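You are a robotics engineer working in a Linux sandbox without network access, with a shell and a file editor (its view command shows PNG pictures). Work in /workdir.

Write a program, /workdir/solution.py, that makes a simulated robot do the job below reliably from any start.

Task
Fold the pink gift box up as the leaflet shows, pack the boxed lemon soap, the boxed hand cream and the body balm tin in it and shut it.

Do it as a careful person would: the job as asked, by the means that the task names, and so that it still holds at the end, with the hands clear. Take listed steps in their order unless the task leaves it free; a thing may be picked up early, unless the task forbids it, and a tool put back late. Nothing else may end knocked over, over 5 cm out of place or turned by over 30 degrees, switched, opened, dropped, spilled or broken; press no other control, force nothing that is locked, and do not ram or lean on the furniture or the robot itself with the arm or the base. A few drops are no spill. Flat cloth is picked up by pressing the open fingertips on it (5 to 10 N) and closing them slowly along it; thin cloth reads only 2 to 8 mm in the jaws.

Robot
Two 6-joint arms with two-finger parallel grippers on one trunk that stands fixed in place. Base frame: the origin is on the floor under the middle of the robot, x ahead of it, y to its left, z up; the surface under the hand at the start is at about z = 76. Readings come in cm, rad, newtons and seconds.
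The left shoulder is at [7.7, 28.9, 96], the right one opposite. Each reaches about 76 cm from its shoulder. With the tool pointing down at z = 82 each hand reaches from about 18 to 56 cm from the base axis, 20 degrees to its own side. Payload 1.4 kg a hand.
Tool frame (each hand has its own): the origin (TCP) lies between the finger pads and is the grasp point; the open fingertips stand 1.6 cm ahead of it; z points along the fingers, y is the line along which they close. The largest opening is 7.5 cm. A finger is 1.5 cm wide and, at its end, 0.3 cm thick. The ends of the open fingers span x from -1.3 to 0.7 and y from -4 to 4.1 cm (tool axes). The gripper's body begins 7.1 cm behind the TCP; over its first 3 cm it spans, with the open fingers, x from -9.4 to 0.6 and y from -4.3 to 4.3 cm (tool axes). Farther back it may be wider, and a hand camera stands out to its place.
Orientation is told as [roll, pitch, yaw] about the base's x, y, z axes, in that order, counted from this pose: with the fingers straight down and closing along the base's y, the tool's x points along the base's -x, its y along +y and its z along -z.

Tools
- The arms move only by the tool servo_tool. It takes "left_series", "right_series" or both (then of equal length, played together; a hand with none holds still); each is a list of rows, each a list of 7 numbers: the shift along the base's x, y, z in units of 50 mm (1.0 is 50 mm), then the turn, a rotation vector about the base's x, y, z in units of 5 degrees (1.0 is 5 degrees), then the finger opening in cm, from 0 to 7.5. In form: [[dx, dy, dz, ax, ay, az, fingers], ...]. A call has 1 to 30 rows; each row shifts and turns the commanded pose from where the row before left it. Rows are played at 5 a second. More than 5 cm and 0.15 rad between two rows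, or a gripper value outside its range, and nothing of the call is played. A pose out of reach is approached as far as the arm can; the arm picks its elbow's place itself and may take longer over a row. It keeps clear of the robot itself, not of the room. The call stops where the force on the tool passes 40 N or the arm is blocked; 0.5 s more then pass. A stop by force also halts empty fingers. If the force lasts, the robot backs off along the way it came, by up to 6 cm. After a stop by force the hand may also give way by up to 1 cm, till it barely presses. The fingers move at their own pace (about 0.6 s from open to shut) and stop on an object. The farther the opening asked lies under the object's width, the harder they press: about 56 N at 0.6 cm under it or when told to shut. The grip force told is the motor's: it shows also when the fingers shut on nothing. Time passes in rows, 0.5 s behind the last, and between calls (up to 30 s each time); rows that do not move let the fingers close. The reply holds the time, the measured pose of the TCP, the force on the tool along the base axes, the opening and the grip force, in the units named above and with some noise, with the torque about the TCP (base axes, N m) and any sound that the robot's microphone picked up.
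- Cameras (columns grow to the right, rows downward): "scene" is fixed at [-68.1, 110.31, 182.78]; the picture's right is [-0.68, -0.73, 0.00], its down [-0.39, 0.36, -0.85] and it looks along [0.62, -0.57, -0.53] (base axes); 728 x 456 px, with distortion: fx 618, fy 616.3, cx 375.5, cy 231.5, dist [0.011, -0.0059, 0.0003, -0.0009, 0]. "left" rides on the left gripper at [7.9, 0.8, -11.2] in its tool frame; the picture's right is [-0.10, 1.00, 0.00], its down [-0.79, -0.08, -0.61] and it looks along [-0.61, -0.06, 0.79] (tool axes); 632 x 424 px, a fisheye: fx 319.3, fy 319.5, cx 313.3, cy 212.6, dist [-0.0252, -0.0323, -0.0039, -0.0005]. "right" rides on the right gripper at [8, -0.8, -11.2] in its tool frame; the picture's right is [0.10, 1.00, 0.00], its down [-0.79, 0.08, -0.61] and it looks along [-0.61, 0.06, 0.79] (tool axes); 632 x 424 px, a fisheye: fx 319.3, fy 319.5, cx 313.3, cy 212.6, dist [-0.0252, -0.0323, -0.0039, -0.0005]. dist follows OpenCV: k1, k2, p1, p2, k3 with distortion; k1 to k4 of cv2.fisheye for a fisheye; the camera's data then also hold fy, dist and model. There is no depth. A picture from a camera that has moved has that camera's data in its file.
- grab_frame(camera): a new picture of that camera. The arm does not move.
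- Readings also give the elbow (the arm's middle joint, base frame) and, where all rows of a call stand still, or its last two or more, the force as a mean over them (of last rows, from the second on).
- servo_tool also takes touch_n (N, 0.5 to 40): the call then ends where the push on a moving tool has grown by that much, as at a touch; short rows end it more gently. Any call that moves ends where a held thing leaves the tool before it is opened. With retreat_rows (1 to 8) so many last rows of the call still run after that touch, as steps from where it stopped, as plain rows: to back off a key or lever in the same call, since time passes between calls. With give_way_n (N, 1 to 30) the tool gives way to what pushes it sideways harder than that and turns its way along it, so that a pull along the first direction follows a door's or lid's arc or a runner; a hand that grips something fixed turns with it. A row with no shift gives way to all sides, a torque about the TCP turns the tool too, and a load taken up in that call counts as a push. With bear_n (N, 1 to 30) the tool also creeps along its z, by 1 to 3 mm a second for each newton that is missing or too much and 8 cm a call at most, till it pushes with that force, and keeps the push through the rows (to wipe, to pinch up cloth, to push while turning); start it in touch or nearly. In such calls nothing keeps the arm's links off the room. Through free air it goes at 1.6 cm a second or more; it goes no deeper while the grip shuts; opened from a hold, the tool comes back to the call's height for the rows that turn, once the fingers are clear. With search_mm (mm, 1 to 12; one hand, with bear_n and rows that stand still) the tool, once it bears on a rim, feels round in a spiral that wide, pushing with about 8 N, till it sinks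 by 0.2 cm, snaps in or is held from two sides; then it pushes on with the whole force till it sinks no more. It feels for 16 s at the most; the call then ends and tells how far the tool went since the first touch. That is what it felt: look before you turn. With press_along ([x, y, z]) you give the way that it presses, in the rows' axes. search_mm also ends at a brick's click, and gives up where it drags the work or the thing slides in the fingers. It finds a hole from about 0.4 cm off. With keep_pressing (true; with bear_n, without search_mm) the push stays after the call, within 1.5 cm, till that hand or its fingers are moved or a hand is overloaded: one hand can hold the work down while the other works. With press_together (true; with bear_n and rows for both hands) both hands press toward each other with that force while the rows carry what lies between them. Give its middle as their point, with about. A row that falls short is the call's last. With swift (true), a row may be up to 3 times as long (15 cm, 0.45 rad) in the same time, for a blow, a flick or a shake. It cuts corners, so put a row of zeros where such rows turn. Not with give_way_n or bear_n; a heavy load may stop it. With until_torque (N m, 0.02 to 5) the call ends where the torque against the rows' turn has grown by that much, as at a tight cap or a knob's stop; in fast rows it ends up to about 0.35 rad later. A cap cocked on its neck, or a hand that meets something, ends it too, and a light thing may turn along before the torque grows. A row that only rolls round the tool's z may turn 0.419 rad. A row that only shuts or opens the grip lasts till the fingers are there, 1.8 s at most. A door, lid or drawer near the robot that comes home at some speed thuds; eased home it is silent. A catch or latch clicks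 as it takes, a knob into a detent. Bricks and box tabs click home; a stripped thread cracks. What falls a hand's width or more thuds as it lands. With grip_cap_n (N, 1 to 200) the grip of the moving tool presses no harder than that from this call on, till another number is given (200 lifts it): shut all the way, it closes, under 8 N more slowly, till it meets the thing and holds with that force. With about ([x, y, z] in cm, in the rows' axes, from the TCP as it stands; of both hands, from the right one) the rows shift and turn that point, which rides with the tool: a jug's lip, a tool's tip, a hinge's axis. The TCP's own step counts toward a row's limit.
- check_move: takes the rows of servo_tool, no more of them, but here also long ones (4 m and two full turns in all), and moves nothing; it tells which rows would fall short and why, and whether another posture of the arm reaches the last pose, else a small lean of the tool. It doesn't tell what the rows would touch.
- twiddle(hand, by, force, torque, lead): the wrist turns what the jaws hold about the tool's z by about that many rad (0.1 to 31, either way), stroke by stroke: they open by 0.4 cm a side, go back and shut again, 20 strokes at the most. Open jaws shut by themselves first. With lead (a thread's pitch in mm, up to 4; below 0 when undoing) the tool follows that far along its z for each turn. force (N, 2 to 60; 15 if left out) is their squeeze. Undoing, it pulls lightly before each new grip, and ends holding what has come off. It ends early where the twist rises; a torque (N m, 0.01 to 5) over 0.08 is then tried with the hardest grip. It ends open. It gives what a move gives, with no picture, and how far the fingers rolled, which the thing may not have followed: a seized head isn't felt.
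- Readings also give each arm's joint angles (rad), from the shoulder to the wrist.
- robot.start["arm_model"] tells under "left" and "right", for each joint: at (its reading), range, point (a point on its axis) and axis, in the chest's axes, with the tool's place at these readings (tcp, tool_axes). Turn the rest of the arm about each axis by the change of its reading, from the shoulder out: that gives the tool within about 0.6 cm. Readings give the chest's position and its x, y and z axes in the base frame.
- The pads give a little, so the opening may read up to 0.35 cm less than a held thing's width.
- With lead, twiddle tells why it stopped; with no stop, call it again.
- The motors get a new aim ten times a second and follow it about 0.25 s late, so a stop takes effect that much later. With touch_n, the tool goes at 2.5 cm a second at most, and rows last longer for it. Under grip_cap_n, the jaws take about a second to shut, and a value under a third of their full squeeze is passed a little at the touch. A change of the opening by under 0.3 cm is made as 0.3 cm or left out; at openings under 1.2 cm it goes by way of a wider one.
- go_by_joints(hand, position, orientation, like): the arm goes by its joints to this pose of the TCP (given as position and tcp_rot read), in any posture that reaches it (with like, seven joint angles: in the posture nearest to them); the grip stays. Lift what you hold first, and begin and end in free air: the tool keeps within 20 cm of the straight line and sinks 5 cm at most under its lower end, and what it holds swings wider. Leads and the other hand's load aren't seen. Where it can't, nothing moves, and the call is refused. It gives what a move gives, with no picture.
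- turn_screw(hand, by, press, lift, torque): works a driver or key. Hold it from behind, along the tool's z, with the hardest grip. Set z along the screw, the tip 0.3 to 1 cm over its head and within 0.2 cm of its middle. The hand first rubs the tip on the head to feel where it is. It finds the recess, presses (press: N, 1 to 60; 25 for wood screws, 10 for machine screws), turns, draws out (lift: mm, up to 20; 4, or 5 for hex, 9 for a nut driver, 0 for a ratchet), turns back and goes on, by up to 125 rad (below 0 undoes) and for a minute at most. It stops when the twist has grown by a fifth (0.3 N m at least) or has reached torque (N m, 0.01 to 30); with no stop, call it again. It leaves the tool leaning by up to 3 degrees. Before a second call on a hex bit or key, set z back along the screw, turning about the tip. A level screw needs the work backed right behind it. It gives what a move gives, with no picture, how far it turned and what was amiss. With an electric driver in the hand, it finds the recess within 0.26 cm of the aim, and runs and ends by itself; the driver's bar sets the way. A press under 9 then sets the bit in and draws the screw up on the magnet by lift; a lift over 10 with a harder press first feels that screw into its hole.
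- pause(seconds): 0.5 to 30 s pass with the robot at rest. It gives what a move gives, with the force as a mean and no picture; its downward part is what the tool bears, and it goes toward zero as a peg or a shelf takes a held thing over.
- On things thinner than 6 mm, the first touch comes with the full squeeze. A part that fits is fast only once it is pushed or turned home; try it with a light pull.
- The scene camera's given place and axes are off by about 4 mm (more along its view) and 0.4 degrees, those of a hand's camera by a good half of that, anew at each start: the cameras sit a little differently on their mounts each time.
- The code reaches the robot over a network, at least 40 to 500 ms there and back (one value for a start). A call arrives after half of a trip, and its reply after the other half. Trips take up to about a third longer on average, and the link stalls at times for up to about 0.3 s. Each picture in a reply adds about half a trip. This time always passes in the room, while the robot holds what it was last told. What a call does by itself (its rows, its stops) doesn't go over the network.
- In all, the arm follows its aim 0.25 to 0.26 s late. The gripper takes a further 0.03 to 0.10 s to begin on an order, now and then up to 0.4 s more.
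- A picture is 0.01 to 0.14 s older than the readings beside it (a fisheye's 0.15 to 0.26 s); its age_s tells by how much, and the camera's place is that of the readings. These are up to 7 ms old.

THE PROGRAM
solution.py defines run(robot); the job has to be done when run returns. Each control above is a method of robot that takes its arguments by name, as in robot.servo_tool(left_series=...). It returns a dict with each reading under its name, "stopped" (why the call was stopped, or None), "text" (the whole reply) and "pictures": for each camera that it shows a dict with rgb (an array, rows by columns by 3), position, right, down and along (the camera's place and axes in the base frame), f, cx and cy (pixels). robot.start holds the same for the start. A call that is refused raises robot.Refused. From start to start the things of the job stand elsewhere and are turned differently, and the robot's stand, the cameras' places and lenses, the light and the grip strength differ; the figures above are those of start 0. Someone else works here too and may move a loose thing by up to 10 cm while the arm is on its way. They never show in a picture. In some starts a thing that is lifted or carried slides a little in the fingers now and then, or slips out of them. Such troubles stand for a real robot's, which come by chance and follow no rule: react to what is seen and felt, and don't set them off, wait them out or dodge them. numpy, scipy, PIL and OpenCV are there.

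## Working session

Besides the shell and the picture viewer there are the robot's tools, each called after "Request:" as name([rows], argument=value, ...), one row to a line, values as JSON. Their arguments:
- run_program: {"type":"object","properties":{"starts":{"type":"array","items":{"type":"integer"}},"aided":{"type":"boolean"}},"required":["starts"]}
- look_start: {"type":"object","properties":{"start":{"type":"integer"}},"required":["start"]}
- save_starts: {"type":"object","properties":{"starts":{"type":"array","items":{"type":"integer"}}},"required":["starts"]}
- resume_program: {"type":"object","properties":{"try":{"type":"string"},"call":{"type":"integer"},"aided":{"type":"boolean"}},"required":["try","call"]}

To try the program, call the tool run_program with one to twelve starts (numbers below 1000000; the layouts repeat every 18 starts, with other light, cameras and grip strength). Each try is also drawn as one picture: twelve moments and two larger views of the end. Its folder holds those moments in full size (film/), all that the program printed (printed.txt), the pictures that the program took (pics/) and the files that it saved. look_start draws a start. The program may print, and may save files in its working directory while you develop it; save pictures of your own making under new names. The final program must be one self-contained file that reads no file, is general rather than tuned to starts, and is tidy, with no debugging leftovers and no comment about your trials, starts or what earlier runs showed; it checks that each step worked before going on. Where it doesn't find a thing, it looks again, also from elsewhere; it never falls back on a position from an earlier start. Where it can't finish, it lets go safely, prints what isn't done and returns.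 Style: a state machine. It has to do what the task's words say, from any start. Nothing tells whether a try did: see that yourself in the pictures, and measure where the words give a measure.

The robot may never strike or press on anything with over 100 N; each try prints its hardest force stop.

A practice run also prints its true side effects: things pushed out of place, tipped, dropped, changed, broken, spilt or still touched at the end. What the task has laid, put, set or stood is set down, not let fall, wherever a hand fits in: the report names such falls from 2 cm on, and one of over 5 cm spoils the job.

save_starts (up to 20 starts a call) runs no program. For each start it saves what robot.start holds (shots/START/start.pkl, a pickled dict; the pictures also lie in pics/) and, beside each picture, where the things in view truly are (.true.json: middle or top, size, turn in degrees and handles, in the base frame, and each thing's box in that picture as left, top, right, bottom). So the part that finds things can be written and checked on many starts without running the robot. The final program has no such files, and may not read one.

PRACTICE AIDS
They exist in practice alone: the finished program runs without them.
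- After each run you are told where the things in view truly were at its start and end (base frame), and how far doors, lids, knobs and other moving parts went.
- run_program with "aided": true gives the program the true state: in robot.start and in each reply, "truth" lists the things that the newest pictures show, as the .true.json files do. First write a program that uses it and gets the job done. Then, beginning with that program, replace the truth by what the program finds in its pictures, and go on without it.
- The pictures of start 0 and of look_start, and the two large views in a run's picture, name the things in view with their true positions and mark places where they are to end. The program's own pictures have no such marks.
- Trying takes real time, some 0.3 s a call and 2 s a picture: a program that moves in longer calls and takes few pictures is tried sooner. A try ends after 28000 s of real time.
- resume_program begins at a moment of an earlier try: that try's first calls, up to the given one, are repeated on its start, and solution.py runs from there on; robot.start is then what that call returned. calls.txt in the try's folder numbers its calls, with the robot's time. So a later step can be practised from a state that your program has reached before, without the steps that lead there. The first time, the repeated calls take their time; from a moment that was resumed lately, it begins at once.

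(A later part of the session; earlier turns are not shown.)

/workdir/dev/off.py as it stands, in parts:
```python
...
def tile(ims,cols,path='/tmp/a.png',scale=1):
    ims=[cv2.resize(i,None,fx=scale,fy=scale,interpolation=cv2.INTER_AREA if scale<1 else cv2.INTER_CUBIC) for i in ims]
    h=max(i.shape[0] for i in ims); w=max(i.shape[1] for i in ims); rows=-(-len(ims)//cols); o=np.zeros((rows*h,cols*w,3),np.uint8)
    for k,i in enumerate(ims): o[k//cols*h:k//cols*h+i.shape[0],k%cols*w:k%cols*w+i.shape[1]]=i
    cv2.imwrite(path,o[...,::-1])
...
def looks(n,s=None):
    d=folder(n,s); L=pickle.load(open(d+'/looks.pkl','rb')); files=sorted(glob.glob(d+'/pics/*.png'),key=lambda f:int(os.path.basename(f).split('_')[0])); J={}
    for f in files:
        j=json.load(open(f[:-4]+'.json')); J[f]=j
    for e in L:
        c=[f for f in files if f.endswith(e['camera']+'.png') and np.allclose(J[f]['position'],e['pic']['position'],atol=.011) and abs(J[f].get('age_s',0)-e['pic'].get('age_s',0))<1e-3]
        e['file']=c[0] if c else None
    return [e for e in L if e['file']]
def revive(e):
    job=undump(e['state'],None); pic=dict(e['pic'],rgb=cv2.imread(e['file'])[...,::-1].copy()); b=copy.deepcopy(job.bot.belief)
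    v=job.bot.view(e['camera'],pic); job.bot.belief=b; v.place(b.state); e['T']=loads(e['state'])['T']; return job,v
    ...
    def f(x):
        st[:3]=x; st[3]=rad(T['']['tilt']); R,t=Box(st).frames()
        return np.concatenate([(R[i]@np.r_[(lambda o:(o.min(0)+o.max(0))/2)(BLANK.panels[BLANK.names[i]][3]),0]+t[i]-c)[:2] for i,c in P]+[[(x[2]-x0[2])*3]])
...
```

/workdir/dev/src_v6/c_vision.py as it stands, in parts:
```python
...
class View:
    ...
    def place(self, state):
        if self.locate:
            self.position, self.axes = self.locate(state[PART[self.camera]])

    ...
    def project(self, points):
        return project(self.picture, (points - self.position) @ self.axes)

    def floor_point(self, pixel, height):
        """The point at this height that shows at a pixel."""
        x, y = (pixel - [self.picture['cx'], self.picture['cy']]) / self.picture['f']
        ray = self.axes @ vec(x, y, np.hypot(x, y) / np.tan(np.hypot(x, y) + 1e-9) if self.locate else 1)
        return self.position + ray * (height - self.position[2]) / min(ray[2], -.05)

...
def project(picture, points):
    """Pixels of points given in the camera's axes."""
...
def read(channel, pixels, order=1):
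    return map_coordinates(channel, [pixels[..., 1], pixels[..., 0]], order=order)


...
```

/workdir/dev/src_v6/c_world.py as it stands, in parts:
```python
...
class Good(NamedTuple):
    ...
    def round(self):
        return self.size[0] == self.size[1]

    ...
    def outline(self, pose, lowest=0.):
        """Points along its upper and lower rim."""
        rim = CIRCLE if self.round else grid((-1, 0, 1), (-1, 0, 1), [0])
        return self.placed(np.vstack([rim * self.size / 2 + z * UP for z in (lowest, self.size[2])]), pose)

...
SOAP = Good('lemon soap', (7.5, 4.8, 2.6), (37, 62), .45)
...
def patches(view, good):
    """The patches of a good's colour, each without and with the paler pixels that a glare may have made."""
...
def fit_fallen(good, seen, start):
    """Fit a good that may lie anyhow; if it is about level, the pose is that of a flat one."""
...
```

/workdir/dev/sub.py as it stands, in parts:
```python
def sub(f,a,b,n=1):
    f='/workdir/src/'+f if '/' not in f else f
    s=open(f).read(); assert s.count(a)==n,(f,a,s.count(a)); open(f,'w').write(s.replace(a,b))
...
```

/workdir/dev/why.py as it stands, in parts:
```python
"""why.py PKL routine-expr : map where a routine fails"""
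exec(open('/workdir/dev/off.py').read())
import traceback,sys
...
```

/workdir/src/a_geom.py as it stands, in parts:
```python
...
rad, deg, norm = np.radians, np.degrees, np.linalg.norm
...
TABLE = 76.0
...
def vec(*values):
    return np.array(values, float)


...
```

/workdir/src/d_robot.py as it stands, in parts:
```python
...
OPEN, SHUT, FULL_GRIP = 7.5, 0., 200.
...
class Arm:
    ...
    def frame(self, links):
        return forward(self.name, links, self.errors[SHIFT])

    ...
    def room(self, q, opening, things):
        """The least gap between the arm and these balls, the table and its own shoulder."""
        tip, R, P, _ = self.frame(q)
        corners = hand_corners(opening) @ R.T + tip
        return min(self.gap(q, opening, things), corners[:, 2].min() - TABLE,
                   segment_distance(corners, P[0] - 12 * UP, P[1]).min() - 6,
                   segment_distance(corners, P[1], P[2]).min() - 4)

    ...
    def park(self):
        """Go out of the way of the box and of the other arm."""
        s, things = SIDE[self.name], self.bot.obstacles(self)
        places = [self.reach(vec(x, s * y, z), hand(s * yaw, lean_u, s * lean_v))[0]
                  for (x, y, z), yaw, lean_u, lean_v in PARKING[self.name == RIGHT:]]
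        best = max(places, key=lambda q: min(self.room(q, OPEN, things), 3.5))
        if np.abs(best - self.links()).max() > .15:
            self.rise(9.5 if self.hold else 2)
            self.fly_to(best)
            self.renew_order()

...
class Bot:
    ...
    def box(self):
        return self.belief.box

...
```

```bash
cd /workdir; grep -v "look@" runs/110_start90/log.txt | cut -c1-150
```

```text
> draw_nearer hand cream [68.7 -4.5 77.   1.5] @461 t906
  = fw90? wt80? iw99? bw39? f52? Fs89? Ffe90? Fbe87? Fw90? Ns91? Nfe90? Nbe88? Nw90? [32.9 -1.8 -3. ]
  good hand cream [61.9 -4.4 76.7 85. ] [61.7, -4.5, 77.3] 85.0 0
  good hand cream [61.6 -4.4 76.5 84.6] [61.7, -4.5, 77.3] 85.0 0
> pack_good hand cream [61.6 -4.4 76.5  1.5] @477 t940
  = fw90 wt80 iw99 bw39 f52 Fs89 Ffe90? Fbe87 Fw90 Ns91? Nfe90 Nbe88? Nw90 [32.9 -1.8 -3. ]
  good hand cream [ 45.1 -26.5  76.   87.3] [45.2, -26.6, 77.3] 87.0 0
  good hand cream [ 40.8 -23.8  76.  -91.7] [40.1, -23.6, 77.3] 89.0 0
  good hand cream None [39.8, -23.4, 77.3] 89.0 0
  good hand cream None [39.8, -23.4, 77.3] 89.0 0
  good hand cream None [39.8, -23.4, 77.3] 89.0 0
  good hand cream None [39.8, -23.4, 77.3] 89.0 0
  good hand cream None [39.8, -23.4, 77.3] 89.0 0
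  good hand cream None [39.8, -23.4, 77.3] 89.0 0
  good hand cream None [39.8, -23.4, 77.3] 89.0 0
  good hand cream None [39.8, -23.4, 77.3] 89.0 0
  good hand cream None [39.8, -23.4, 77.3] 89.0 0
  good hand cream None [39.8, -23.4, 77.3] 89.0 0
> carry_box left -1 [32. 15. -5.] @536 t1050
  = fw90 wt80 iw99 bw37 f52? Fs89 Ffe90 Fbe87 Fw90? Ns91 Nfe90 Nbe88 Nw90 [32.  14.8 -5. ]
  good hand cream [ 39.8 -23.3  75.9  89.1] [39.8, -23.4, 77.3] 89.0 0
  good hand cream [ 39.7 -23.2  75.9 -91.1] [39.8, -23.4, 77.3] 89.0 0
> pack_good hand cream [ 39.7 -23.2  75.9  -1.6] @557 t1092
  = fw90 wt80 iw99 bw37 f52? Fs89 Ffe90 Fbe87 Fw90 Ns91 Nfe90 Nbe88 Nw90? [32.  14.8 -5. ]
  good hand cream [37.1 15.4 75.8 83.8] [37.0, 14.4, 77.6] 85.0 0
> draw_nearer body balm tin [68.3  7.6 77.3 -0.2] @573 t1116
  = fw90? wt80? iw99? bw37? f52? Fs89? Ffe90? Fbe87? Fw90? Ns91? Nfe90? Nbe88? Nw90? [32.  14.8 -5. ]
  good body balm tin [63.6  9.5 76.7  1. ] [64.0, 9.2, 77.9] 89.0 18
  good body balm tin [63.2  9.9 76.7 -5.1] [64.0, 9.2, 77.9] 89.0 18
> pack_good body balm tin [63.2  9.9 76.7 -0.1] @587 t1146
  = fw90 wt80 iw99 bw37 f52 Fs89 Ffe90 Fbe87 Fw90 Ns91? Nfe90? Nbe88 Nw90? [32.  14.8 -5. ]
  good body balm tin [47.1  5.4 76.3 -2.2] [47.6, 5.1, 77.2] 121.0 0
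  good body balm tin [47.6  5.2 76.3 21.2] [47.6, 5.1, 77.2] 121.0 0
> pack_good body balm tin [47.6  5.2 76.3  0.4] @605 t1173
  = fw90 wt80 iw99 bw37 f52? Fs89 Ffe90 Fbe87 Fw90? Ns91 Nfe90 Nbe88 Nw90 [32.  14.8 -5. ]
  good body balm tin [29.3 18.8 76.2 -6.2] [29.4, 18.5, 77.5] -39.0 0
> draw_nearer lemon soap [ 68.1 -18.5  76.8   1.6] @620 t1195
  = fw90 wt80 iw99 bw37? f52? Fs89? Ffe90? Fbe87? Fw90? Ns91 Nfe90 Nbe88? Nw90? [32.  14.8 -5. ]
  good lemon soap [ 62.9 -18.4  76.6  88.5] [62.9, -18.6, 77.9] 88.0 15
  good lemon soap [ 62.8 -18.4  76.6  87.1] [62.9, -18.6, 77.9] 88.0 15
> pack_good lemon soap [ 62.8 -18.4  76.6   1.5] @636 t1231
  TEXT 644 right hand out of reach, approached as far as the arm can: row 14 (row 14: the arm would meet the other arm; short by 1.0 cm and 0.017 rad)
Setback: an arm fell short of its place.
## RECOVER @644 t1246 fw90 wt80 iw99 bw37 f52? Fs89 Ffe90? Fbe87 Fw90? Ns91 Nfe90 Nbe88 Nw90 [32.  14.8 -5. ] [6.24, 4.8]
## PACK @659 t1273 fw90 wt80 iw99 bw37 f52? Fs89 Ffe90 Fbe87 Fw90? Ns91 Nfe90 Nbe88 Nw90? [32.  14.8 -5. ] []
  good lemon soap None [61.3, -18.0, 77.3] 89.0 0
  good lemon soap None [61.3, -18.0, 77.3] 89.0 0
  good lemon soap [ 59.8 -17.2  76.7  89.1] [61.3, -18.0, 77.3] 89.0 0
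  good lemon soap [ 61.1 -17.4  76.4  89. ] [61.3, -18.0, 77.3] 89.0 0
> pack_good lemon soap [ 61.1 -17.4  76.4   1.6] @675 t1303
  = fw90 wt80 iw99 bw37 f52? Fs89 Ffe90 Fbe87 Fw90? Ns91 Nfe90 Nbe88 Nw90? [32.  14.8 -5. ]
  good lemon soap [29.8 11.5 76.2 -3.8] [30.0, 11.2, 77.6] 175.0 0
## LID @692 t1328 fw90 wt80 iw99 bw37 f52? Fs89 Ffe90 Fbe87 Fw90? Ns91 Nfe90 Nbe88 Nw90? [32.  14.8 -5. ] []
> carry_box left -1 [33. -6.  0.] @692 t1328
  = fw90 wt80 iw99 bw37 f52 Fs89? Ffe90 Fbe87? Fw90? Ns90 Nfe90 Nbe88 Nw90 [33.  -6.2  0. ]
> shut_lid @706 t1357
  = fw90 wt80 iw100 bw90 l92 f88 Fs89? Ffe90 Fbe90 Fw90 Ns90? Nfe90 Nbe90 Nw90? [32.8 -6.4  2. ]
> lid_stays_shut @738 t1414
  ? l 45/45 sd1.6 93/92
  ? l 45/45 sd1.6 93/92
  = fw90 wt80 iw100 bw90? l92 f88 Fs89 Ffe90 Fbe90? Fw90 Ns90 Nfe90 Nbe90? Nw90 [32.8 -6.4  2. ]
END DONE calls 746 sim 1426 real 378 fw90 wt80 iw100 bw90 l92? f88 Fs89? Ffe90 Fbe90 Fw90? Ns90 Nfe90 Nbe90 Nw90
```

```bash
cd /workdir/dev; export OMP_NUM_THREADS=1; sed -n '/## PACK @659/,/> pack_good/p' ../runs/110_start90/log.txt | cut -c1-120; cat > /tmp/t.py <<'E'
exec(open('/workdir/dev/off.py').read())
L=looks(110,90); ims=[]
for e in L:
    if 659<e['call']<674:
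        job,v=revive(e); im=v.picture['rgb'].copy(); im[v.clear==0]//=2
        for p in v.project(SOAP.outline(vec(61.3,-18,76,rad(89)))): cv2.circle(im,(int(p[0]),int(p[1])),2,(255,0,255),-1)
        for p in patches(v,SOAP):
            sp=v.floor_point(p.middle,TABLE+3)
            if norm(sp[:2]-(61,-18))<13: f=fit_fallen(SOAP,[p],sp); print(e['call'],len(p.reach),f[0].round(1),round(f[1],2))
        cv2.putText(im,str(e['call']),(5,20),0,.6,(255,255,0),2); ims.append(im)
tile(ims,3,scale=.7)
E
python3 /tmp/t.py
```

```text
## PACK @659 t1273 fw90 wt80 iw99 bw37 f52? Fs89 Ffe90 Fbe87 Fw90? Ns91 Nfe90 Nbe88 Nw90? [32.  14.8 -5. ] []
  look@661 l 162/173 s4 e[-0.1  0.3 -0.5] wt64/80 iw102/99
  look@663 l 216/255 s4 e[ 0.   0.3 -0.4] wt64/80 iw102/99 Nfe80/90
  look@665 l 184/200 s2 e[ 0.   0.3 -0.3] wt64/80 iw102/99 Ffe81/90 Nfe80/90
  good lemon soap None [61.3, -18.0, 77.3] 89.0 0
  good lemon soap None [61.3, -18.0, 77.3] 89.0 0
  look@671 l 121/137 s3 e[ 0.   0.3 -0.4] wt54/80 iw102/99 Ffe81/90
  good lemon soap [ 59.8 -17.2  76.7  89.1] [61.3, -18.0, 77.3] 89.0 0
  look@675 r 0/0 s0 BAD e[ 0.   0.3 -0.4] wt54/80 iw102/99 Nfe80/90
  good lemon soap [ 61.1 -17.4  76.4  89. ] [61.3, -18.0, 77.3] 89.0 0
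> pack_good lemon soap [ 61.1 -17.4  76.4   1.6] @675 t1303
661 19 [ 60.7 -18.   76.3   1.6] 0.1
661 18 [ 60.2 -17.4  76.3   1.6] 0.09
663 36 [ 64.1 -17.1  75.6   2.7  -0.4   0.6] 0.36
663 36 [ 63.8 -17.2  75.6  -0.4   0.5  -0.3] 0.33
665 23 [ 59.9 -15.2  77.5   2.9  -0.4   0.5] 0.21
665 22 [ 61.7 -17.5  76.3   1.9] 0.35
671 36 [ 61.3 -18.1  75.9   1.5] 0.14
671 36 [ 60.4 -17.7  76.3   1.5] 0.1
```

View /tmp/a.png

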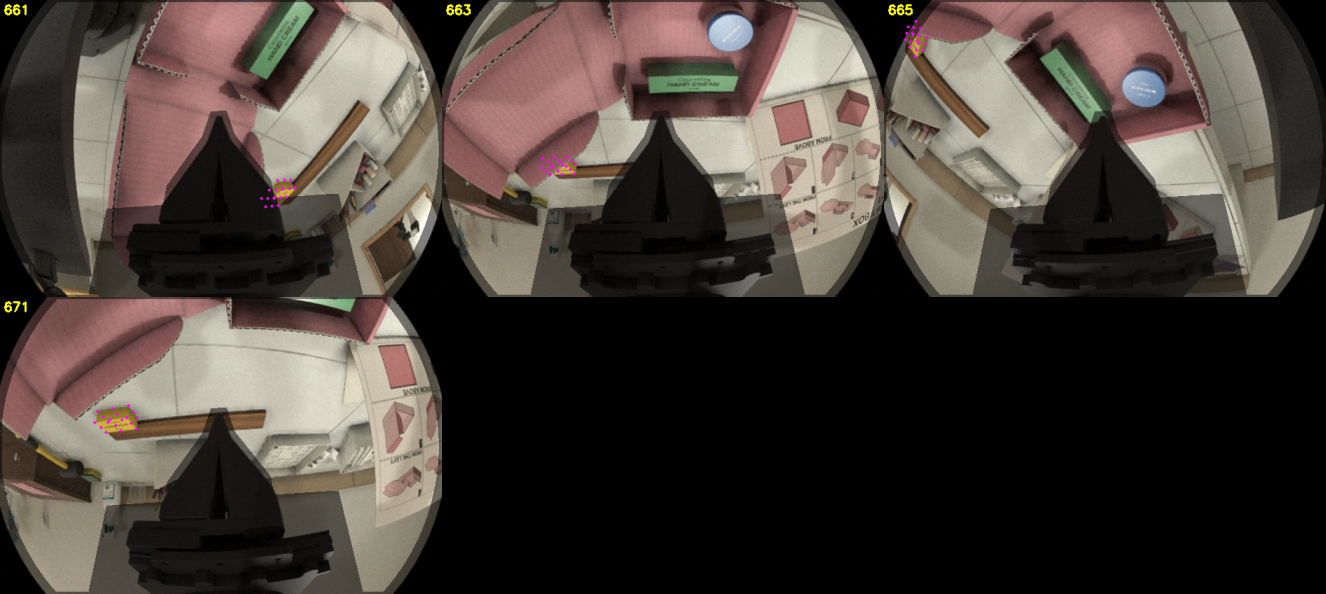

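```bash
cd /workdir/dev; cat > /tmp/p.py <<'E'
exec(open('/workdir/dev/sub.py').read())
sub('d_robot.py','''        best = max(places, key=lambda q: min(self.room(q, OPEN, things), 3.5))
''','''        best = max(places, key=lambda q: min(self.room(q, OPEN, things), 3.5)
                   + .1 * min(norm(self.frame(q)[0][:2] - self.bot.box.place[:2]), 20))
''')
E
python3 /tmp/p.py; export OMP_NUM_THREADS=1; ./build.sh; ./mockall.sh 2>&1 | cut -c1-130
```

```text
built
0 ok END DONE calls 557 sim 1002 real 18
2 ok END DONE calls 502 sim 930 real 14
1 ok END DONE calls 519 sim 934 real 56
3 ok END DONE calls 496 sim 898 real 26
4 ok END DONE calls 481 sim 876 real 13
5 ok END DONE calls 486 sim 890 real 14
6 ok END DONE calls 481 sim 881 real 14
7 ok END DONE calls 491 sim 908 real 14
8 ok END DONE calls 480 sim 880 real 14
10 ok END DONE calls 502 sim 917 real 14
11 ok END DONE calls 491 sim 891 real 16
9 ok END DONE calls 522 sim 938 real 45
13 ok END DONE calls 488 sim 881 real 13
12 ok END DONE calls 500 sim 921 real 24
14 ok END DONE calls 490 sim 889 real 14
15 ok END DONE calls 490 sim 895 real 14
17 ok END DONE calls 501 sim 906 real 17
16 ok END DONE calls 519 sim 946 real 34
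```

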